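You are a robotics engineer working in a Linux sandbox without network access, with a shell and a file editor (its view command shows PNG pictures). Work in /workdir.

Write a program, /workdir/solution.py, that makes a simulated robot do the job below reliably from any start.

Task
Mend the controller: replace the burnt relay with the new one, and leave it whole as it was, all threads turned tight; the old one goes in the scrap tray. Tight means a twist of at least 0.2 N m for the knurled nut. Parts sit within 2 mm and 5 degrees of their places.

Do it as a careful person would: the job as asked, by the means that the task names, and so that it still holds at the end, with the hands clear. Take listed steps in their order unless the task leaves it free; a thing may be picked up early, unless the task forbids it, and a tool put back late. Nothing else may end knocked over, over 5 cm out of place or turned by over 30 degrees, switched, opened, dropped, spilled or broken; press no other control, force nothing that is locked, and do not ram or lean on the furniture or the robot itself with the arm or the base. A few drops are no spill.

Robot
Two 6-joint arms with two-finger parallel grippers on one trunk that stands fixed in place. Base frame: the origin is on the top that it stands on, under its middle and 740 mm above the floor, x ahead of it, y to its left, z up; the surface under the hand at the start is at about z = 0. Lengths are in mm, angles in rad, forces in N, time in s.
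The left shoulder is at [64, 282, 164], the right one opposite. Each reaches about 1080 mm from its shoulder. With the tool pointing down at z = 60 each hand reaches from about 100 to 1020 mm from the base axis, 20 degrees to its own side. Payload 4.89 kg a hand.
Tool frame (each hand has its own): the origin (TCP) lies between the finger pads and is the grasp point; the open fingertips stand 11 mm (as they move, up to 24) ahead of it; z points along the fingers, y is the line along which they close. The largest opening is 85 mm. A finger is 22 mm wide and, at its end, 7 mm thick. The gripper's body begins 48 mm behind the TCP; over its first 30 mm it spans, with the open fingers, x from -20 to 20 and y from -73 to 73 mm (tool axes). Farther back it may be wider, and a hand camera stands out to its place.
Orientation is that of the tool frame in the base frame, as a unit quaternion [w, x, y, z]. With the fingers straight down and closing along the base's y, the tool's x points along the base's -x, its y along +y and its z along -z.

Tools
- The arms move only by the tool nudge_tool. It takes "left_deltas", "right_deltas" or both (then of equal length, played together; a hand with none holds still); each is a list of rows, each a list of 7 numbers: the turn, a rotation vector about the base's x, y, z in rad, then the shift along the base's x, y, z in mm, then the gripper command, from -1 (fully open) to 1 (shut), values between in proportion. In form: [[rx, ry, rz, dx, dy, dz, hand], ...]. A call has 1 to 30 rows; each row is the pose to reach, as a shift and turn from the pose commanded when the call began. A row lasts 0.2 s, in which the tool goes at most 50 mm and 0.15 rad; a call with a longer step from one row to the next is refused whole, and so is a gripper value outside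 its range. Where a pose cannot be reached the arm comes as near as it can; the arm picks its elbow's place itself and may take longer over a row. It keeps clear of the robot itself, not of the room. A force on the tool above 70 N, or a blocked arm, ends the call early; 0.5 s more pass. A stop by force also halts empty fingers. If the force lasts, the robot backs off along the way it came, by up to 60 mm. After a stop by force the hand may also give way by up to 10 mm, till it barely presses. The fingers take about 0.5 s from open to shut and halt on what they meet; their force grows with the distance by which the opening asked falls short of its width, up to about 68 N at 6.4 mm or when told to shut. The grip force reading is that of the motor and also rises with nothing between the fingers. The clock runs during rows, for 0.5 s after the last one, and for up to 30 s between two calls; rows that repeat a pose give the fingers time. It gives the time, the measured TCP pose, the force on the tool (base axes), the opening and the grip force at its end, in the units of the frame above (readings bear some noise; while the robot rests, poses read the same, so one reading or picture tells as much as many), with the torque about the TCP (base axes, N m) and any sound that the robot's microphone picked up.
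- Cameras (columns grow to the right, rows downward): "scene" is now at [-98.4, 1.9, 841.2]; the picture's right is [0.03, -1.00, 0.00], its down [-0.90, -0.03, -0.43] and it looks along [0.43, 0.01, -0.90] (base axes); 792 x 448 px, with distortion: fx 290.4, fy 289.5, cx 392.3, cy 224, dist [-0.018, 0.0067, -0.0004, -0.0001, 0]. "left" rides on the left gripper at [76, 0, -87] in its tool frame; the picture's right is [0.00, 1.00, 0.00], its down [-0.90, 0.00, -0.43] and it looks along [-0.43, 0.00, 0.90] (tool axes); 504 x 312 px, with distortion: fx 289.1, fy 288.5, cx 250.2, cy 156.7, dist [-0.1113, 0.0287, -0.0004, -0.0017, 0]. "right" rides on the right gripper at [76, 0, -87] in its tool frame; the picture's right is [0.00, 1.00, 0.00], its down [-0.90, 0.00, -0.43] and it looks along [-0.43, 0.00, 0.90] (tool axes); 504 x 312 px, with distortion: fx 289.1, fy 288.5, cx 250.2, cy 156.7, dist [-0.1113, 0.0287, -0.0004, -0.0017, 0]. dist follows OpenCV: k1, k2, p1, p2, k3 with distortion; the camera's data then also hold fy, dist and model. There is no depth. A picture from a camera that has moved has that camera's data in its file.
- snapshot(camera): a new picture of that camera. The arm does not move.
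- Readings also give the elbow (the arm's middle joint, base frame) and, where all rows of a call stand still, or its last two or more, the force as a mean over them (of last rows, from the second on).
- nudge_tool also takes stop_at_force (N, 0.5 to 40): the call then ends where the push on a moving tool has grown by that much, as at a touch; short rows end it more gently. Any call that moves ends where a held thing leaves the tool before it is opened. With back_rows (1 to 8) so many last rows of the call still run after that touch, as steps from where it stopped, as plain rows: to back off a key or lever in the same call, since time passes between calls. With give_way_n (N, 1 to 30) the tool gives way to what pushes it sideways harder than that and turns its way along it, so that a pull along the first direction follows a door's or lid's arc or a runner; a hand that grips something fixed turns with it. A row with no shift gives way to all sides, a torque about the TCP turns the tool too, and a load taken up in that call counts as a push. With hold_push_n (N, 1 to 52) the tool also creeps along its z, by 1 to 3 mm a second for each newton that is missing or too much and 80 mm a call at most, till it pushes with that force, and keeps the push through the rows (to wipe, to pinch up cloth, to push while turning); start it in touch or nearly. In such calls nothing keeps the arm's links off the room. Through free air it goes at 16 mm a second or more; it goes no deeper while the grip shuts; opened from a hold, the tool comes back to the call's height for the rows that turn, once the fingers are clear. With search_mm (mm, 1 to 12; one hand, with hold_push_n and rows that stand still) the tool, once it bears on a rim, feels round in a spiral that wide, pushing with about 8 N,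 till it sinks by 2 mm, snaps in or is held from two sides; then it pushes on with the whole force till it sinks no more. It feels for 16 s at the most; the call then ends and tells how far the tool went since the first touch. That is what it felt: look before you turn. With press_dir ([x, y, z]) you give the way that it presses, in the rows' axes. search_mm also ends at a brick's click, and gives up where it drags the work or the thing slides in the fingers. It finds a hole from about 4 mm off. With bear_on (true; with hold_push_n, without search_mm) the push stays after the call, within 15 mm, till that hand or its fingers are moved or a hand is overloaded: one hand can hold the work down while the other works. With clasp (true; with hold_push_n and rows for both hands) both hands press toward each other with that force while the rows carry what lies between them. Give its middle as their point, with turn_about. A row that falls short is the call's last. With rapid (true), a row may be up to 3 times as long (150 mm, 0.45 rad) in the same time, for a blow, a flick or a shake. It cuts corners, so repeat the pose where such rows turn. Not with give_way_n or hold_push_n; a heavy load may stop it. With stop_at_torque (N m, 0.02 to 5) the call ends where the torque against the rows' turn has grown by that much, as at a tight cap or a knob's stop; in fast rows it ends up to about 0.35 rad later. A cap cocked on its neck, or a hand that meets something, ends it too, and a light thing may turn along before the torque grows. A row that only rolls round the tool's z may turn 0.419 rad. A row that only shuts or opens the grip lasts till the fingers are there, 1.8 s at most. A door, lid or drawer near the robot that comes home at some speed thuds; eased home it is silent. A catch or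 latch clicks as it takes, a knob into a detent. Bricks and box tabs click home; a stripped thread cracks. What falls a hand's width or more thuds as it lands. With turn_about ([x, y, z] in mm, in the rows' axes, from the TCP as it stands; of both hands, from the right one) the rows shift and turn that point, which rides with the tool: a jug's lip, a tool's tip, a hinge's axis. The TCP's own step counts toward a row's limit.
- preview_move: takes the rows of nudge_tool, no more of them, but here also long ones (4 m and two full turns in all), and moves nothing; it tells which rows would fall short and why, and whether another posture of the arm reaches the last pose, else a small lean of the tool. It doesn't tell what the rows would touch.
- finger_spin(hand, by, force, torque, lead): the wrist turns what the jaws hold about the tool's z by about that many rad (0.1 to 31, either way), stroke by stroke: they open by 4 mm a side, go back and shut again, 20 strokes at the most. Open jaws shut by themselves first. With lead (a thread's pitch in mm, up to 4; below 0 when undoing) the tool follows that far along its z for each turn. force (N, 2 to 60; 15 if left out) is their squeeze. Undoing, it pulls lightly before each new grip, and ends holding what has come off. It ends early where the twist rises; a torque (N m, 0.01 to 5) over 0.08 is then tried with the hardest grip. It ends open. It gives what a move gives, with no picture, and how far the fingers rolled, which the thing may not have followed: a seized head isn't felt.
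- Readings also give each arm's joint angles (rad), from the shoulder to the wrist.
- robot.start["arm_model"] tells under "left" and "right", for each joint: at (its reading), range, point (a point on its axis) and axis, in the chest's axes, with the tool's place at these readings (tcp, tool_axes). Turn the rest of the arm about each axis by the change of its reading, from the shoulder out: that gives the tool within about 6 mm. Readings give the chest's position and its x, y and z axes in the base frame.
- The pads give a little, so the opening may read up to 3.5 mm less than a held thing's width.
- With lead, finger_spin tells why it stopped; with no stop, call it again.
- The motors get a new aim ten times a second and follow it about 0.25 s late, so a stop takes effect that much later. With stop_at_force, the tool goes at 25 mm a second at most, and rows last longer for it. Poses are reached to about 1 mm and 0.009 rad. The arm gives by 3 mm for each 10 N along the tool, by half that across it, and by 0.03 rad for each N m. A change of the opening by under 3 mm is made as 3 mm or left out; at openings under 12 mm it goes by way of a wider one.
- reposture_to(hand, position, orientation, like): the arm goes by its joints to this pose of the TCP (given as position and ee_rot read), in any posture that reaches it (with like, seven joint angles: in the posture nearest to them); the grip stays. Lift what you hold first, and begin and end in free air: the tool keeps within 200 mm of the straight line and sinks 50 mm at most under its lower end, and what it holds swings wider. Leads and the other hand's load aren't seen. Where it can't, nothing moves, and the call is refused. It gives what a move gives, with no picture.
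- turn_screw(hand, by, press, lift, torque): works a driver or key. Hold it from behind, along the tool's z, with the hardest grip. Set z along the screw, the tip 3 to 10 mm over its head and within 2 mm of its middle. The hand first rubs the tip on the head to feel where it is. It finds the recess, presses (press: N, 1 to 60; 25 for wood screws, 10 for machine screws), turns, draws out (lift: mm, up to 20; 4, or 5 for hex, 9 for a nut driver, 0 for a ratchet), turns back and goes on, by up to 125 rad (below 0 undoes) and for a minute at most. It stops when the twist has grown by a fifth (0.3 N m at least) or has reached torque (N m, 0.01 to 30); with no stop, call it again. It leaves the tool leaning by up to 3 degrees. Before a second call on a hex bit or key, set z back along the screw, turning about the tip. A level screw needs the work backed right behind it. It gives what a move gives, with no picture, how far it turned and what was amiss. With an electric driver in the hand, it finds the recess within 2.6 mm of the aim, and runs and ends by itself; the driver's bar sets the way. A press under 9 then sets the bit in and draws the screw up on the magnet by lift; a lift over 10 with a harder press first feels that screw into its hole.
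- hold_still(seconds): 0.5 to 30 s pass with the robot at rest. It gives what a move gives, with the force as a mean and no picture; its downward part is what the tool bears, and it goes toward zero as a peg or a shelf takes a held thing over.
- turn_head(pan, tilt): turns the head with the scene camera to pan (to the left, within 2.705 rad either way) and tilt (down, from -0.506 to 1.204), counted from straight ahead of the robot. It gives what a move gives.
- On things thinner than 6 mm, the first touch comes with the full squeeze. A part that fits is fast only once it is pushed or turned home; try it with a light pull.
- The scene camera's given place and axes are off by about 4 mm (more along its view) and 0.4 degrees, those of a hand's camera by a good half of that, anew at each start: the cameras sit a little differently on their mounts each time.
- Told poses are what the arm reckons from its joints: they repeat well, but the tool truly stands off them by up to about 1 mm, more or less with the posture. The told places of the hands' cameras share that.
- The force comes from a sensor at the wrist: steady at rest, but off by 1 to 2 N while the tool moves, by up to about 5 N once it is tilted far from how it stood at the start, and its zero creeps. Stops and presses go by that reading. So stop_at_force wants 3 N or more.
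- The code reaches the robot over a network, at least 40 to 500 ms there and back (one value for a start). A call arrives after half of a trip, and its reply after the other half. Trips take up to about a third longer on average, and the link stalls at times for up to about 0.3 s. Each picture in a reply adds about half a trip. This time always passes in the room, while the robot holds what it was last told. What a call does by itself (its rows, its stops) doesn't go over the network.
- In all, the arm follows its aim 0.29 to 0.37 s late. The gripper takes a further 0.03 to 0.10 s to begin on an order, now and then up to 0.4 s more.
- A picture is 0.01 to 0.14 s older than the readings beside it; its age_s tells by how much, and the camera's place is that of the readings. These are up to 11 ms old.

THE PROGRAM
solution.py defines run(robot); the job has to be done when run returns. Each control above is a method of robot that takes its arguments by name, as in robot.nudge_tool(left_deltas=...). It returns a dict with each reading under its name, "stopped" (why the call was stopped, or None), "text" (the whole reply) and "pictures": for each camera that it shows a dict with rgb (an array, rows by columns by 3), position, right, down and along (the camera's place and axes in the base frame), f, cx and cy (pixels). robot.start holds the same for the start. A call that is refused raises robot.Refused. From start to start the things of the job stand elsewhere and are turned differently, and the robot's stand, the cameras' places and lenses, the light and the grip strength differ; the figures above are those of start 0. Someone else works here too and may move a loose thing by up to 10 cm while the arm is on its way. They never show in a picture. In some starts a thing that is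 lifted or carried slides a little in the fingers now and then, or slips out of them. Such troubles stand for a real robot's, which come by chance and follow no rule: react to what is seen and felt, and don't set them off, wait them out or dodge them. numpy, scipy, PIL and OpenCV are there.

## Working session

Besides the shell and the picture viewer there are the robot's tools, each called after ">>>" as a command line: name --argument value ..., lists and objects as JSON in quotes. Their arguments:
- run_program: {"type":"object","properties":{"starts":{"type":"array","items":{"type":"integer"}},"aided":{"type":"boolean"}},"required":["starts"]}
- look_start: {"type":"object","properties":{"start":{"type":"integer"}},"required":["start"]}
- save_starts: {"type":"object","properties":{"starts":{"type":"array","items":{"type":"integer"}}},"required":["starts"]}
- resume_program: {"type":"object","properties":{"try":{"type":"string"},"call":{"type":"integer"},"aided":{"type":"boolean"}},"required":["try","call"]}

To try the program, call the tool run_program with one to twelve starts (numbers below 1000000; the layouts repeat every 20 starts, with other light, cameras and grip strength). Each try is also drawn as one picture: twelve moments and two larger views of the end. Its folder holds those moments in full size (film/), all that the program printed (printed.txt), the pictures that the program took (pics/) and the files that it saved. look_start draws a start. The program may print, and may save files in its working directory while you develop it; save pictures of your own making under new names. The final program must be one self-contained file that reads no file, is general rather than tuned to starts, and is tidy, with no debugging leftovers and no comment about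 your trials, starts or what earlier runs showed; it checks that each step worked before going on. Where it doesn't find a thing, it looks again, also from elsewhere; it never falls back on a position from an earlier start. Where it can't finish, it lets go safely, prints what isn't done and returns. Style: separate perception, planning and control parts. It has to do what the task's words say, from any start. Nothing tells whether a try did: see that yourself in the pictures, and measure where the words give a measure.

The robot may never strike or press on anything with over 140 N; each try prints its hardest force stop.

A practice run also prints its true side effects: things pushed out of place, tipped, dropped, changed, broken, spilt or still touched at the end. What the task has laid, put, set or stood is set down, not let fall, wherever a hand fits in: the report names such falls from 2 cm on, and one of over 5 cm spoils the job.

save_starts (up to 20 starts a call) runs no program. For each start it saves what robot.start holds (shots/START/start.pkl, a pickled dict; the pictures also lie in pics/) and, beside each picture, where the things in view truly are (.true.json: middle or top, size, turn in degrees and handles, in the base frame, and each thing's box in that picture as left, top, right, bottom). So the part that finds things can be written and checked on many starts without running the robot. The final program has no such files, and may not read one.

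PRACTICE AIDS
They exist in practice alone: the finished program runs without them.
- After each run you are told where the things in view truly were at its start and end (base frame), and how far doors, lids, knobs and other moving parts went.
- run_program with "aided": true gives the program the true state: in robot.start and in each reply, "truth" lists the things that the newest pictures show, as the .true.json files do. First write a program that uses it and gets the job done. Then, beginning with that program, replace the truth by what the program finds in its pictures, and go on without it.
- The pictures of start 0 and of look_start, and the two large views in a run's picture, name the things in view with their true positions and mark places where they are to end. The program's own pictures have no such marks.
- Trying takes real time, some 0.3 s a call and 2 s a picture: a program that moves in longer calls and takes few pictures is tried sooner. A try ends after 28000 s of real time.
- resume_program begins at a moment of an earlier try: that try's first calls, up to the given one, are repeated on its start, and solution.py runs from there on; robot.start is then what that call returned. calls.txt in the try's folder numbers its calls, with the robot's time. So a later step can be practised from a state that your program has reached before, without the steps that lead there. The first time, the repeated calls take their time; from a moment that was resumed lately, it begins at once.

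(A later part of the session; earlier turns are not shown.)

```bash
cd /workdir && cat dev/build.sh && wc -l dev/src/*.py dev/hook.py && cat dev/src/a_head.py dev/src/b_parts.py
```

```text
cd /workdir; cat dev/src/*.py > dev/core.py; if [ "$1" = final ]; then cp dev/core.py solution.py; else cat dev/core.py dev/hook.py $1 > solution.py; fi; python3 -c "import solution"; wc -l dev/core.py
  105 dev/src/a_head.py
   93 dev/src/b_parts.py
  183 dev/src/c_view.py
  146 dev/src/d_find.py
  218 dev/src/e_plan.py
  143 dev/src/f_control.py
  660 dev/src/g_job.py
   56 dev/hook.py
 1604 total
"""Replace the controller's burnt relay with the new one and close the controller again.

The file has five parts: geometry, perception, planning, control and the job itself.
Lengths are in mm, angles in rad, forces in N; a pose is a 4 x 4 matrix in the base frame.
"""
import contextlib
import itertools
from dataclasses import dataclass, replace
from functools import partial

import cv2
import numpy as np
from scipy import ndimage
from scipy.spatial.transform import Rotation

# ======================================================================================
# Geometry
# ======================================================================================

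DEG = np.pi / 180
UP = np.array([0.0, 0.0, 1.0])


def shift(x=0.0, y=0.0, z=0.0):
    pose = np.eye(4)
    pose[:3, 3] = x, y, z
    return pose


def turn(x=0.0, y=0.0, z=0.0):
    """The pose that turns by the rotation vector (x, y, z)."""
    pose = np.eye(4)
    pose[:3, :3] = cv2.Rodrigues(np.array([x, y, z], float))[0]
    return pose


def inv(pose):
    return np.linalg.inv(pose)


def place_of(pose):
    return pose[:3, 3].copy()


def turn_of(pose):
    return Rotation.from_matrix(pose[:3, :3]).as_rotvec()


def moved_to(pose, place):
    return shift(*(place - pose[:3, 3])) @ pose


def carried(pose, points):
    return np.asarray(points, float) @ pose[:3, :3].T + pose[:3, 3]


def about(point, rotation):
    """The given rotation, carried out about a point."""
    return shift(*point) @ rotation @ shift(*-np.asarray(point, float))


def bearing(vector):
    return np.arctan2(vector[1], vector[0])


def wrapped(angle):
    return (angle + np.pi) % (2 * np.pi) - np.pi


def length(vector):
    return np.linalg.norm(vector, axis=-1)


def swing(a, b):
    """The shortest rotation vector that takes the unit vector a to b."""
    axis = np.cross(a, b)
    return axis * np.arctan2(length(axis), a @ b) / max(length(axis), 1e-9)


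def gap(a, b):
    """Distance and angle between two poses."""
    return length(a[:3, 3] - b[:3, 3]), length(turn_of(inv(a) @ b))


def corners(xs, ys, zs):
    return np.array(list(itertools.product(xs, ys, zs)), float)


def circle(radius, x=0.0, y=0.0, z=0.0, count=36):
    angles = np.arange(count) * 2 * np.pi / count
    return np.c_[x + radius * np.cos(angles), y + radius * np.sin(angles), np.full(count, z)]


DOWN = turn(y=np.pi)                    # fingers straight down, camera on the -x side
ACROSS = turn(z=np.pi / 2) @ DOWN       # fingers closing along x, camera on the -y side


class Trouble(Exception):
    """A step has not worked."""


class Lost(Trouble):
    """Something was looked for everywhere and not found."""


# ======================================================================================
# The parts
# ======================================================================================
# A part's frame lies in the middle of its body, with y along its length and z up.
# The controller's frame lies on the bench under its middle.

STUD_Y, STUD_TOP = 72.0, 78.0
SOCKET_YS = (-44.0, 0.0, 44.0)
BOARD_Z = 23.5
RELAY_SEAT, BAR_SEAT, LID_SEAT, NUT_SEAT = 45.0, 63.0, 46.5, 78.0
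THREAD_PITCH = 1.0
TRAY_FLOOR = 4.0


@dataclass
class Outline:
    """The convex outline of some points of a part, to be laid on a picture's edges."""
    points: np.ndarray
    channel: str = None         # in which the inside is lighter; None takes any change of colour
    facing: np.ndarray = None   # of a flat face that is seen from this side only
    lowest: float = -np.inf     # what lies lower on the part is left out


@dataclass(eq=False)
class Part:
    name: str
    size: tuple
    colour: str
    outlines: list              # the first one frames the whole top
    grip_axes: tuple = ((1, 0, 0),)
    width: float = 0.0          # between the fingers
    handle: float = 0.0         # height of the gripped spot over the middle
    bite: float = 0.0           # how far the fingertips go past that spot
    legs: float = 0.0           # what stands out below the body
    crown: tuple = None         # the box that stands out above it
    pose: np.ndarray = None
    fitted: bool = True         # sits in the controller
    fallen: bool = False        # was dropped and may lie anyhow

    def box(self):
        x, y, z = np.array(self.size) / 2
        return (-x, x), (-y, y), (-z - self.legs, z)

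    def boxes(self):
        return [self.box(), self.crown] if self.crown else [self.box()]

    def resting(self, attitude, x, y, floor=0.0):
        """The part's pose when it rests on a floor, turned like `attitude`."""
        attitude = moved_to(attitude, np.zeros(3))
        return shift(x, y, floor - carried(attitude, corners(*self.box()))[:, 2].min()) @ attitude


def make_nut():
    axes = tuple((np.cos(a), np.sin(a), 0) for a in np.arange(6) * np.pi / 6)
    return Part("nut", (26, 26, 14), "gold", [Outline(circle(13, z=7), "red")], axes, 25.5, bite=5)


def make_lid():
    top = Outline(corners((-46.3, 46.3), (-88.4, 88.4), (-24.5, 24.5)), lowest=24.4)
    fins = [Outline(corners((x - 1, x + 1), (-28, 28), [42.5]), "light") for x in np.linspace(-17, 17, 7)]
    return Part("lid", (92, 176, 49), "grey", [top, *fins], width=36, handle=33.5, bite=6,
                crown=((-18, 18), (-28, 28), (24.5, 42.5)))


def make_bar():
    prism = np.r_[corners((-9, 9), (-76, 76), (-5, 5)), corners((-5, 5), (-80, 80), (-5, 5))]
    return Part("bar", (18, 160, 10), "yellow", [Outline(prism, "warm")], width=18, bite=3.5)


def make_relay(name):
    body = corners((-14, 14), (-14, 14), (-13, 13))
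    faces = [Outline(body[body @ normal > 0], facing=normal) for normal in np.r_[np.eye(3), -np.eye(3)]]
    return Part(name, (28, 28, 26), "grey", [Outline(body), *faces], ((1, 0, 0), (0, 1, 0)), 28, bite=3, legs=8)


def make_tray():
    return Part("tray", (96, 124, 22), "red", [Outline(corners((-48, 48), (-62, 62), (-11, 11)), "warm")])


CLOSED = ([Outline(o.points + [0, 0, LID_SEAT], o.channel, lowest=o.lowest + LID_SEAT) for o in make_lid().outlines]
          + [Outline(circle(13, y=y, z=NUT_SEAT + 7), "red") for y in (-STUD_Y, STUD_Y)])
BOARD = [Outline(corners((-37.5, 37.5), (-62.5, 62.5), [BOARD_Z]), "green")]
PINS = corners((-6, 6), (-9, 9), (-17, -18.5, -20))
OPEN_CONTROLLER = [((-62, 62), (-112, 112), (0, 10)), ((-56, 56), (-98, 98), (0, 26)),
                   ((-19, 19), (-64, 64), (0, 58)), ((-6, 6), (-78, -66), (0, STUD_TOP)),
                   ((-6, 6), (66, 78), (0, STUD_TOP))]


def fingertip(opening):
    """How far the fingertips stand ahead of the TCP."""
    return np.interp(opening, (0, 14, 28, 40, 60, 73, 85), (24.2, 24.2, 23.6, 22.5, 19, 15.5, 11))
```

```bash
cd /workdir && cat dev/src/g_job.py
```

```text
class Worker:
    """Finds, takes, carries and sets down parts."""

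    def __init__(self, robot, parts):
        self.link = Link(robot)
        self.left, self.right = self.link.hands
        self.bench = Bench(parts)
        self.busy = {self.left, self.right}         # hands that are not at rest beside the work

    # ---- moving and looking

    def rest(self, hand):
        if hand in self.busy:
            foot = hand.arm.foot
            self.travel(hand, shift(foot[0] + 370, foot[1] + 100 * np.sign(foot[1]), 350) @ DOWN, alone=False)
            self.busy.discard(hand)

    def make_room_for(self, hand):
        self.rest(self.right if hand is self.left else self.left)

    def travel(self, hand, goal, opening=None, alone=True):
        if alone:
            self.make_room_for(hand)
        if opening is not None:
            hand.asked_opening = opening
        self.busy.add(hand)
        width = max(hand.opening, hand.asked_opening)
        hand.go(*self.bench.route(hand.arm, hand.aim, goal, width, hand.load, hand.load_pose), speed=220, rest=1)

    def look(self, hand):
        view = hand.look()
        self.bench.carve(view)
        return view

    def overview(self):
        self.rest(self.right)
        self.rest(self.left)
        view = View(self.link.picture("scene"))
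        self.bench.carve(view)
        return view

    def choose(self, hand, options, part=None, opening=44):
        """Of tool poses with costs, the best that the hand can take up without hitting anything."""
        heights = self.bench.heights(part)
        rated = []
        for cost, tool in options:
            if hand.arm.suits(tool):
                intrusion = self.bench.intrusion(heights, hand.arm.bulk(tool, opening), 2)
                if intrusion < 12:
                    roll = hand.arm.roll(tool)
                    rated.append((cost + 30 * intrusion + 15 * abs(roll - hand.arm.roll(hand.aim))
                                  + 60 * (abs(roll) > 2.6), tool))
        if rated:
            self.make_room_for(hand)
        return next((tool for tool in cheapest_first(rated)[:12] if self.can_reach(hand, tool)), None)

    @staticmethod
    def can_reach(hand, tool):
        high = max(hand.aim[2, 3], tool[2, 3] + 60)
        way = [shift(z=high - pose[2, 3]) @ kept_off_the_robot(hand.arm, pose)
               for pose in hand.arm.between(hand.aim, tool, 120, 1.0)]
        return hand.reaches([*way, tool @ shift(z=-HOVER), tool])

    def look_over(self, place):
        for hand in (self.left, self.right):
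            tool = None if hand.load else self.choose(hand, lookouts(place), opening=85)
            if tool is not None:
                self.travel(hand, tool, 85)
                return self.look(hand)
        return None

    # ---- finding

    def spot(self, view, part, near, radius):
        """Look for a loose part in one view; True if its pose is now known."""
        twins = [other.pose for other in self.bench.parts
                 if other is not part and other.size == part.size and other.pose is not None]

        def possible(pose):
            return self.bench.open_at(pose) and all(gap(pose, twin)[0] > 20 for twin in twins)

        pose = find(view, part, near, radius, possible=possible if part.width else lambda pose: True)
        if pose is not None:
            part.pose, part.fallen = pose, False
            self.bench.explain(pose, part.box(), 14)
        return pose is not None

    def search(self, part):
        """Look around the last known place, then from the head, then all over the bench."""
        near = place_of(self.bench.controller if part.pose is None else part.pose)

        def places():
            if part.pose is not None:
                yield near
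            yield from hints(self.overview(), part, near, 450)
            for radius, count in ((120, 6), (270, 12)):
                yield from near + circle(radius, count=count)

        visited, leads, plan = [], [], places()
        while (place := leads.pop(0) if leads else next(plan, None)) is not None and len(visited) < 40:
            if any(length(place[:2] - other[:2]) < 35 for other in visited):
                continue
            visited.append(place)
            view = self.look_over(place)
            if view is not None:
                if self.spot(view, part, place, 170):
                    return
                leads += [lead for lead in hints(view, part, place, 220) if self.bench.open_at(shift(*lead))][:1]
        raise Lost(f"the {part.name} cannot be found")

    # ---- taking and setting down

    def holder_of(self, part):
        return next((hand for hand in self.link.hands if hand.load is part), None)

    def plan_grasp(self, part, grasps, hands):
        for hand in hands:
            tool = self.choose(hand, grasps(part), part, part.width + SPARE_OPENING)
            if tool is not None:
                return hand, tool
        return None, None

    def pick(self, part, grasps, hands):
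        """Take a loose part after a fresh look at it. Gives the hand, or None if no grasp fits."""
        for _ in range(6):
            hand, tool = self.plan_grasp(part, grasps, hands)
            if hand is None:
                return None
            self.travel(hand, tool @ shift(z=-HOVER), part.width + SPARE_OPENING)
            if not self.spot(self.look(hand), part, place_of(part.pose), 130):
                self.search(part)
                continue
            _, tool = self.plan_grasp(part, grasps, [hand])
            if tool is not None:
                distance, angle = gap(tool @ shift(z=-HOVER), hand.aim)
                if distance < 20 and angle < 20 * DEG:
                    hand.settle(tool @ shift(z=-22), speed=150)
                    if hand.move(tool, speed=25, stop_at_force=6):
                        raise Trouble(f"the fingers met something on the way to the {part.name}")
                    self.close_on(hand, part)
                    self.lift(hand, 12)
                    return hand
        raise Trouble(f"the {part.name} does not stay where it was seen")

    def close_on(self, hand, part):
        hand.set_opening(0)
        if abs(hand.opening - part.width) > 3:
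            raise Trouble(f"the fingers did not get the {part.name}")
        self.note_load(hand, part)

    @staticmethod
    def note_load(hand, part):
        """The closing fingers centre the part and square it up."""
        held = inv(hand.pose) @ part.pose
        axes = carried(moved_to(held, np.zeros(3)), np.r_[part.grip_axes, np.negative(part.grip_axes)])
        handle = carried(held, (0, 0, part.handle))
        held = shift(y=-handle[1]) @ about(handle, turn(*swing(axes[axes[:, 1].argmax()], np.eye(3)[1]))) @ held
        hand.load, hand.load_pose, hand.load_width = part, held, hand.opening

    def lift(self, hand, height):
        if hand.move(shift(z=height) @ hand.aim, speed=25, stop_at_force=9):
            raise Trouble(f"the {hand.load.name} does not come free")
        hand.load.fitted = False

    def check_grip(self, hand):
        """See how the part sits in the fingers now. Gives the view."""
        view = hand.look()
        pose = find_in_hand(view, hand.load, hand.load_pose)
        if pose is not None:
            hand.load_pose = pose
        return view

    def release(self, hand, back=HOVER):
        part, hand.load = hand.load, None
        part.pose = hand.pose @ hand.load_pose
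        hand.set_opening(hand.load_width + 12)
        hand.go(hand.aim @ shift(z=-back), speed=150, rest=1)

    def set_down(self, hand, pose):
        """Lower the held part from above its place till it rests there, and let go."""
        tool = pose @ inv(hand.load_pose)
        hand.go(shift(z=min(22, hand.aim[2, 3] - tool[2, 3])) @ tool, speed=150)
        hand.move(shift(z=5) @ tool, speed=25, stop_at_force=4) or hand.move(shift(z=-5) @ tool, speed=8,
                                                                             stop_at_force=4)
        if hand.pose[2, 3] - tool[2, 3] > 9:
            raise Trouble(f"the {hand.load.name} met something above its place")
        self.release(hand)

    def set_aside(self, hand, attitude=None, next_grasps=grasps_from_above):
        """Set the held part on a free spot of the mat, where the left hand can take it as wanted."""
        part = hand.load
        now = hand.pose @ hand.load_pose
        heights = self.bench.heights(part)

        def free(arm, tool):
            return arm.suits(tool) and not any(
                self.bench.intrusion(heights, arm.bulk(tool @ shift(z=-back), part.width + SPARE_OPENING), 8)
                for back in (0, HOVER))

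        def handy(pose):
            return (free(hand.arm, pose @ inv(hand.load_pose))
                    and 310 < length(pose[:2, 3] - self.left.arm.foot) < 720 and length(pose[:2, 3]) > 200
                    and length(pose[:2, 3] - self.right.arm.foot) > 310
                    and any(free(self.left.arm, tool) for _, tool in next_grasps(replace(part, pose=pose))))

        attitudes = yawed(levelled(now) if attitude is None else attitude)
        places = itertools.islice(filter(handy, self.bench.free_places(part, attitudes, place_of(now))), 40)
        pose = next((pose for pose in places if self.can_reach(hand, pose @ inv(hand.load_pose))), None)
        if pose is None:
            raise Trouble(f"there is no room to set the {part.name} down")
        self.travel(hand, shift(z=22) @ pose @ inv(hand.load_pose))
        self.check_grip(hand)
        self.set_down(hand, pose)

    def fetch(self, part, grasps=grasps_from_above):
        """Get a loose part into the left hand, moving it to a handier spot first if need be."""
        for _ in range(4):
            if self.left.load is part or not self.right.load and self.pick(part, grasps, [self.left]):
                return
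            hand = self.holder_of(part) or self.pick(part, any_grasps, self.link.hands)
            if hand is None:
                break
            self.set_aside(hand, next_grasps=grasps)
        raise Trouble(f"no hand can get at the {part.name}")

    def back_off(self):
        """After a step that went wrong: free the empty fingers and rise clear of the work."""
        for hand in self.link.hands:
            if hand in self.busy:
                hand.go(hand.pose, speed=40)
                if hand.load and hand.load.fitted:
                    hand.load = None
                if not hand.load and hand.asked_opening < hand.opening - 1:
                    hand.set_opening(min(hand.opening + 12, 85))
                if hand.aim[2, 3] < 130:
                    hand.move(shift(z=45) @ hand.aim, speed=25, stop_at_force=15)


HOVER = 60.0            # from where a part is looked at before it is taken
SPARE_OPENING = 15.0


# ======================================================================================
# The job
# ======================================================================================

TIGHTENING_TORQUE = 0.35


class Repair(Worker):

    def __init__(self, robot):
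        self.nuts = [make_nut(), make_nut()]
        self.lid, self.bar, self.tray = make_lid(), make_bar(), make_tray()
        self.burnt, self.new = make_relay("burnt relay"), make_relay("new relay")
        self.new.fitted = False
        self.socket = None      # the relay's seat in the controller's frame
        super().__init__(robot, [*self.nuts, self.lid, self.bar, self.tray, self.burnt, self.new])
        self.bench.carve(View(robot.start["pictures"]["scene"]))

    def steps(self):
        studs = list(zip(self.nuts, (STUD_Y, -STUD_Y)))
        return [("survey the controller", self.survey),
                ("find the new relay", partial(self.search, self.new)),
                *[("take off a nut", partial(self.take_off_nut, nut, y)) for nut, y in studs],
                ("take off the lid", partial(self.take_off, self.lid, 60)),
                ("take off the bar", partial(self.take_off, self.bar, 24)),
                ("put the burnt relay in the tray", self.scrap_burnt_relay),
                ("plug in the new relay", self.plug_in_new_relay),
                ("put the bar back", partial(self.put_back, self.bar, BAR_SEAT, 20)),
                ("put the lid back", partial(self.put_back, self.lid, LID_SEAT, 56)),
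                *[("screw a nut tight", partial(self.screw_on, nut, y)) for nut, y in studs],
                ("check the work", self.inspect)]

    @property
    def controller(self):
        return self.bench.controller

    def survey(self):
        """Find the controller and the tray, and learn from the lid how the left camera sits."""
        view = self.overview()
        rough = find_controller(view)
        for place in corners((300, 450), (0, 200, -200), [0]):
            if rough is None and (view := self.look_over(place)):
                rough = find_controller(view)
        if rough is None:
            raise Lost("the controller cannot be found")
        self.place_controller(rough)
        self.spot(view, self.tray, place_of(rough), 450)

        views = []
        self.travel(self.left, rough @ shift(z=220) @ DOWN, 44)
        for yaw, height, back in ((-150, 190, -25), (-90, 200, 25), (0, 150, -25), (90, 150, 15), (90, 220, 10)):
            tool = rough @ shift(z=height) @ turn(z=yaw * DEG) @ DOWN @ shift(x=back)
            if self.left.arm.suits(tool):
                self.left.go(tool, rest=2)
                views.append(self.left.look())
        error, pose, share = fit_camera_mount(views, CLOSED, rough)
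        if share < 0.8:
            raise Trouble("the controller does not look as expected")
        self.left.mount_error = error
        self.place_controller(pose)
        for view in views:
            self.bench.carve(view)
        if self.tray.pose is None:
            self.search(self.tray)

    def place_controller(self, pose):
        self.bench.controller = pose
        self.bench.explain(pose, OPEN_CONTROLLER[0], 14)
        self.lid.pose, self.bar.pose = pose @ shift(z=LID_SEAT), pose @ shift(z=BAR_SEAT)
        for nut, y in zip(self.nuts, (STUD_Y, -STUD_Y)):
            nut.pose = pose @ shift(0, y, NUT_SEAT)

    def measure_base(self):
        """The open base has some play in its nest: see where it stands now. Gives the view."""
        hand = self.left
        self.travel(hand, self.nearest(self.controller @ shift(z=135) @ turn(z=yaw) @ ACROSS @ shift(x=-12)
                                       for yaw in (0, np.pi)), 85)
        view = self.look(hand)
        pose, share = fit([view], BOARD, self.controller, LEVEL, reaches=(6, 3, 1.5))
        if share < 0.55:
            raise Trouble("the controller's board is not where it should be")
        self.bench.controller = pose
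        return view

    def nearest(self, tools):
        """Of these poses, the one that the left wrist has to turn least for."""
        arm = self.left.arm
        return min(tools, key=lambda tool: abs(arm.roll(tool) - arm.roll(self.left.aim)) + 9 * (not arm.suits(tool)))
< truncated lines 331-333 >
..., LEVEL, reaches=(4, 3, 2, 1.5))
        if share < 0.55:
            raise Trouble(f"the {part.name} is not where it should be")
        part.pose = pose

    # ---- the nuts

    def over_nut(self, place, end):
        """The tool on a nut at that place, with the wrist wound up to one end (1 or -1) of its turn."""
        arm, nut = self.left.arm, self.nuts[0]
        tool = shift(*place) @ shift(z=fingertip(nut.width) - nut.bite) @ DOWN
        return tool @ turn(z=arm.roll(tool) - end * arm.roll_limit)

    def wind_to(self, end):
        """The turn that takes the left wrist to one end (1 or -1)."""
        return end * self.left.arm.roll_limit - self.left.arm.roll(self.left.aim)

    def reach_for_nut(self, nut, end):
        hand = self.left
        self.travel(hand, shift(z=45) @ self.over_nut(place_of(nut.pose), end), nut.width + 11)
        self.refine(self.look(hand), nut, nut.pose)
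        tool = self.over_nut(place_of(nut.pose), end)
        hand.settle(shift(z=16) @ tool, speed=150)
        if hand.move(tool, speed=25, stop_at_force=6):
            raise Trouble("the fingers met something beside the nut")
        hand.settle(tool)

    def take_off_nut(self, nut, y):
        if nut.fitted:
            self.unscrew(nut)
        else:
            self.fetch(nut)
        self.set_aside(self.left)

    def unscrew(self, nut):
        """Turn stroke by stroke, with a light tug after each, till the nut comes off in the hand."""
        hand = self.left
        self.reach_for_nut(nut, -1)
        for _ in range(12):
            slack = hand.force[2]
            hand.set_opening(nut.width - 8)
            if abs(hand.opening - nut.width) > 3:
                raise Trouble("the fingers did not get the nut")
            angle = self.wind_to(1)
            rise = min(THREAD_PITCH * angle / (2 * np.pi), STUD_TOP + 7 - nut.pose[2, 3])
            nut.pose = shift(z=rise) @ nut.pose
            hand.roll(angle, rise, then=(2, 2, 2))
            if hand.force[2] > slack - 2.5:
                nut.pose = shift(z=2) @ nut.pose
                self.note_load(hand, nut)
                hand.move(shift(z=4) @ hand.aim, speed=20, rest=2)
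                if hand.force[2] > slack - 2.5:
                    nut.fitted = False
                    return
                hand.load, nut.pose = None, shift(z=-2) @ nut.pose
                hand.move(shift(z=-4) @ hand.aim, speed=20)
            hand.move(shift(z=-2) @ hand.aim)
            hand.set_opening(nut.width + 11)
            hand.roll(self.wind_to(-1), then=(0, 0))
        raise Trouble("the nut does not come off")

    def screw_on(self, nut, y):
        hand = self.left
        if nut.fitted:
            self.reach_for_nut(nut, 1)
        else:
            self.start_nut(nut, y)
        for _ in range(9):
            hand.set_opening(nut.width + 11)
            hand.roll(self.wind_to(1))
            hand.set_opening(nut.width - 3.5)
            angle = self.wind_to(-1)
            sink = min(-THREAD_PITCH * angle / (2 * np.pi), nut.pose[2, 3] - NUT_SEAT)
            nut.pose = shift(z=-sink) @ nut.pose
            if hand.roll(angle, -sink, stop_at_torque=0.15) and nut.pose[2, 3] < NUT_SEAT + 2:
                break
        hand.set_opening(nut.width + 11)
        hand.roll(-hand.arm.roll(hand.aim))
        stopped = self.link.call("finger_spin", hand=hand.side, by=12, force=25, torque=TIGHTENING_TORQUE,
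                                 lead=THREAD_PITCH)
        hand.go(shift(z=45) @ hand.aim, speed=150, rest=1)
        if "torque asked" not in str(stopped):
            raise Trouble("the nut did not come tight")
        seat = self.controller @ shift(0, y, NUT_SEAT)
        self.refine(self.look(hand), nut, seat)
        if gap(nut.pose, seat)[0] > 2:
            raise Trouble("the nut is not down on the lid")

    def start_nut(self, nut, y):
        """Set the nut on its stud and give it a first turn; a tug tells whether it has caught."""
        hand = self.left
        if not self.holder_of(nut):
            self.travel(hand, self.nearest(self.controller @ shift(0, y, 128) @ attitude @ shift(x=-55)
                                           for _, attitude in yawed(DOWN)), 60)
            self.look(hand)
        self.fetch(nut)
        perch = self.controller @ shift(0, y, STUD_TOP + 7)
        self.travel(hand, shift(z=14) @ self.over_nut(place_of(perch), 1))
        for offset in np.r_[np.zeros((1, 3)), circle(1.2, count=4)]:
            self.check_grip(hand)
            target = moved_to(levelled(self.over_nut(place_of(perch), 1) @ hand.load_pose), place_of(perch) + offset)
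            tool = target @ inv(hand.load_pose)
            if gap(tool, self.over_nut(place_of(target), 1))[0] > 2.5 or tool[2, 2] > -np.cos(3 * DEG):
                self.set_aside(hand)
                raise Trouble("the nut has slid in the fingers")
            hand.settle(shift(z=3) @ tool)
            slack = hand.force[2]
            hand.move(shift(z=-4) @ tool, speed=5, stop_at_force=4)
            hand.go(shift(z=-1.5) @ hand.aim)
            angle = self.wind_to(-1)
            hand.roll(angle, THREAD_PITCH * angle / (2 * np.pi), then=(3.5, 3.5, 3.5), axis=place_of(target))
            if hand.force[2] < slack - 2.5:
                hand.go(shift(z=-2) @ hand.aim)
                nut.fitted, nut.pose, hand.load = True, shift(z=-1.5) @ target, None
                hand.set_opening(nut.width + 11)
                hand.settle(self.over_nut(place_of(nut.pose), -1))
                return
            hand.go(shift(z=10) @ hand.aim)
            hand.roll(self.wind_to(1))
        self.set_aside(hand)
        raise Trouble("the nut does not catch its thread")

    # ---- the lid and the bar

    def take_off(self, part, rise):
        hand = self.left
        if part.fitted:
            tool = self.nearest(tool for _, tool in grasps_from_above(part))
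            self.travel(hand, tool @ shift(z=-HOVER), part.width + SPARE_OPENING)
            self.refine(self.look(hand), part, part.pose)
            tool = self.nearest(tool for _, tool in grasps_from_above(part))
            hand.settle(tool @ shift(z=-20), speed=150)
            if hand.move(tool, speed=25, stop_at_force=6) and gap(hand.pose, tool)[0] > 2:
                raise Trouble(f"the fingers met something beside the {part.name}")
            self.close_on(hand, part)
            self.lift(hand, rise)
        else:
            self.fetch(part)
        self.set_aside(hand)

    def put_back(self, part, height, rise):
        """Lower the part over the studs; `rise` over its seat it just clears their tips."""
        hand = self.left
        seat = self.controller @ shift(z=height)
        self.fetch(part)
        self.travel(hand, shift(z=rise + 14) @ seat @ inv(hand.load_pose))
        self.check_grip(hand)
        hand.settle(shift(z=rise + 3) @ seat @ inv(hand.load_pose))
        for nudge in NUDGES:
            tool = seat @ nudge @ inv(hand.load_pose)
            hand.settle(shift(z=hand.aim[2, 3] - tool[2, 3]) @ tool)
            hand.move(shift(z=-3) @ tool, speed=12, stop_at_force=5)
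            if hand.pose[2, 3] - tool[2, 3] < 2:
                break
            hand.go(shift(z=3) @ hand.aim)
        else:
            hand.go(shift(z=rise + 14) @ tool, speed=40)
            self.set_aside(hand)
            raise Trouble(f"the {part.name} does not go over the studs")
        self.release(hand)
        self.refine(self.look(hand), part, seat)
        if gap(part.pose, seat)[0] > 2:
            raise Trouble(f"the {part.name} does not sit right")
        part.fitted = True

    # ---- the relays

    def scrap_burnt_relay(self):
        relay = self.burnt
        if relay.fitted:
            self.pull_burnt_relay()
        hand = self.holder_of(relay) or self.pick(relay, any_grasps, self.link.hands)
        if hand is None:
            raise Trouble("no hand can get at the burnt relay")
        for _ in range(4):
            last_seen = self.tray.pose
            tools = [(cost, relay.resting(attitude, *last_seen[:2, 3], TRAY_FLOOR) @ inv(hand.load_pose))
                     for cost, attitude in yawed(levelled(hand.pose @ hand.load_pose))]
            tool = self.choose(hand, tools, self.tray)
            if tool is None:
                break
            place = tool @ hand.load_pose
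            self.travel(hand, shift(z=45) @ tool)
            if not self.spot(self.check_grip(hand), self.tray, place_of(last_seen), 130):
                break
            if gap(self.tray.pose, last_seen)[0] < 18:
                self.set_down(hand, shift(*(self.tray.pose - last_seen)[:2, 3]) @ place)
                return
        self.set_aside(hand)
        self.search(self.tray)
        raise Trouble("the tray was not where it had been")

    def pull_burnt_relay(self):
        """Pull with the left hand while the right one, astride the relays, holds the base down."""
        left, right, relay = self.left, self.right, self.burnt
        scorch, warmth = relay_tops(self.measure_base(), self.controller)
        label_turn = np.pi if SOCKET_YS[warmth.argmin()] < 0 else 0.0
        self.socket = shift(0, SOCKET_YS[scorch.argmax()], RELAY_SEAT) @ turn(z=label_turn)
        relay.pose = self.controller @ self.socket
        here = self.controller @ shift(y=self.socket[1, 3])
        pull = here @ shift(z=47) @ turn(x=-20 * DEG) @ turn(z=np.pi) @ ACROSS @ shift(z=-17)
        hold = here @ shift(0, -4.5, BOARD_Z) @ turn(x=40 * DEG) @ ACROSS @ shift(-11, 0, -fingertip(62))
        aside = here @ shift(0, 70, 90) @ inv(here) @ pull
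        above = here @ shift(0, -30, 90) @ inv(here) @ hold

        self.travel(left, aside, relay.width + 10)
        self.travel(right, above, 62, alone=False)
        right.settle(shift(z=25) @ hold, speed=120)
        slack = right.force[2]
        right.move(shift(z=5) @ hold, speed=25, stop_at_force=5) or right.move(shift(z=-6) @ hold, speed=8,
                                                                               stop_at_force=5)
        if abs(right.pose[2, 3] - hold[2, 3]) > 5:
            raise Trouble("the right hand does not find the base")
        for _ in range(4):
            missing = 34 - (right.force[2] - slack)
            if missing > 3:
                right.go(shift(z=-missing / 3.5) @ right.aim, speed=12, rest=2)

        left.go(pull @ shift(z=-70))
        left.settle(pull @ shift(z=-25), speed=150)
        if left.move(pull, speed=25, stop_at_force=6):
            raise Trouble("the fingers met something beside the burnt relay")
        slack = left.force[2]
        self.close_on(left, relay)
        while left.pose[2, 3] < pull[2, 3] + 9 or slack - left.force[2] > 4:
            if slack - left.force[2] > 58:
                raise Trouble("the burnt relay does not come out")
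            left.go(shift(z=3) @ left.aim, speed=8, rest=2)
        relay.fitted = False
        right.move(shift(z=3) @ hold, speed=25)
        left.go(shift(z=35) @ pull, speed=80)
        left.go(here @ shift(0, 30, 62) @ inv(here) @ pull, speed=80)
        right.go(shift(z=25) @ hold, here @ shift(0, -50, 75) @ inv(here) @ hold,
                 here @ shift(0, -130, 120) @ inv(here) @ hold, speed=150)

    def stand_up(self, relay):
        """Tip the relay over, a quarter turn at a time, till it stands on its pins."""
        def wanted(part):
            return tipping_grasps(part) if part.pose[2, 2] < 0.7 else []

        for _ in range(6):
            hand = self.holder_of(relay)
            if hand is None:
                if relay.pose[2, 2] > 0.7:
                    return
                if self.pick(relay, wanted, [self.left]):
                    tool = self.left.pose
                    self.set_aside(self.left, levelled(turn(*-tool[:3, 1] * np.pi / 2) @ tool @ self.left.load_pose))
                    continue
                hand = self.pick(relay, any_grasps, self.link.hands)
            if hand is None:
                break
            self.set_aside(hand, next_grasps=lambda part: wanted(part) or grasps_from_above(part))
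        raise Trouble(f"the {relay.name} cannot be stood up")

    def plug_in_new_relay(self):
        hand, relay = self.left, self.new
        self.stand_up(relay)
        self.measure_base()
        self.fetch(relay, lambda part: plugging_grasps(part) if part.pose[2, 2] > 0.7 else [])
        seat = self.controller @ self.socket
        self.travel(hand, shift(z=48) @ seat @ inv(hand.load_pose))
        self.check_grip(hand)
        hand.settle(shift(z=38) @ seat @ inv(hand.load_pose))
        if hand.move(shift(z=14) @ seat @ inv(hand.load_pose), speed=25, stop_at_force=5):
            raise Trouble("the new relay met something above its socket")
        for nudge in NUDGES:
            tool = seat @ nudge @ inv(hand.load_pose)
            hand.settle(shift(z=14) @ tool)
            if self.press_home(tool):
                break
        else:
            raise Trouble("the new relay does not go into its socket")
        relay.fitted = True
        self.release(hand)
        self.measure_base()

    def press_home(self, tool):
        """Push the held relay down to its seat; True if it then stands a light pull."""
        hand = self.left
        slack = hand.force[2]
        hand.move(tool, speed=6, stop_at_force=6)
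        if hand.pose[2, 3] - tool[2, 3] > 10:
            return False
        snapped = self.link.heard("snap")
        for _ in range(14):
            push = hand.force[2] - slack
            if push > 54 or (snapped and push > 20):
                break
            hand.go(shift(z=-2.5) @ hand.aim, speed=8, rest=2)
            snapped = snapped or self.link.heard("snap")
        home = hand.pose
        hand.go(shift(z=2) @ home, speed=25, rest=2)
        fast = hand.force[2] < slack - 2.5 and (snapped or home[2, 3] - tool[2, 3] < 1.2)
        hand.go(shift(z=0.3) @ home, speed=25)
        return fast

    def inspect(self):
        self.overview()


def attempt(repair, step):
    """Do a step, starting it afresh from how things then lie when something goes wrong."""
    for tries_left in reversed(range(8)):
        try:
            for part in repair.bench.parts:
                if part.fallen:
                    repair.search(part)
            return step()
        except Trouble as trouble:
            if isinstance(trouble, Lost) or not tries_left:
                raise
            print(f"Trying again: {trouble}.")
            with contextlib.suppress(Trouble):
                repair.back_off()


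def run(robot):
    repair = Repair(robot)
    steps = repair.steps()
    try:
        while steps:
            attempt(repair, steps[0][1])
            steps.pop(0)
    except Trouble as trouble:
        print(f"Giving up: {trouble}. Not done: {'; '.join(name for name, _ in steps)}.")
    else:
        print("The relay is replaced and the controller is closed and tight.")
```

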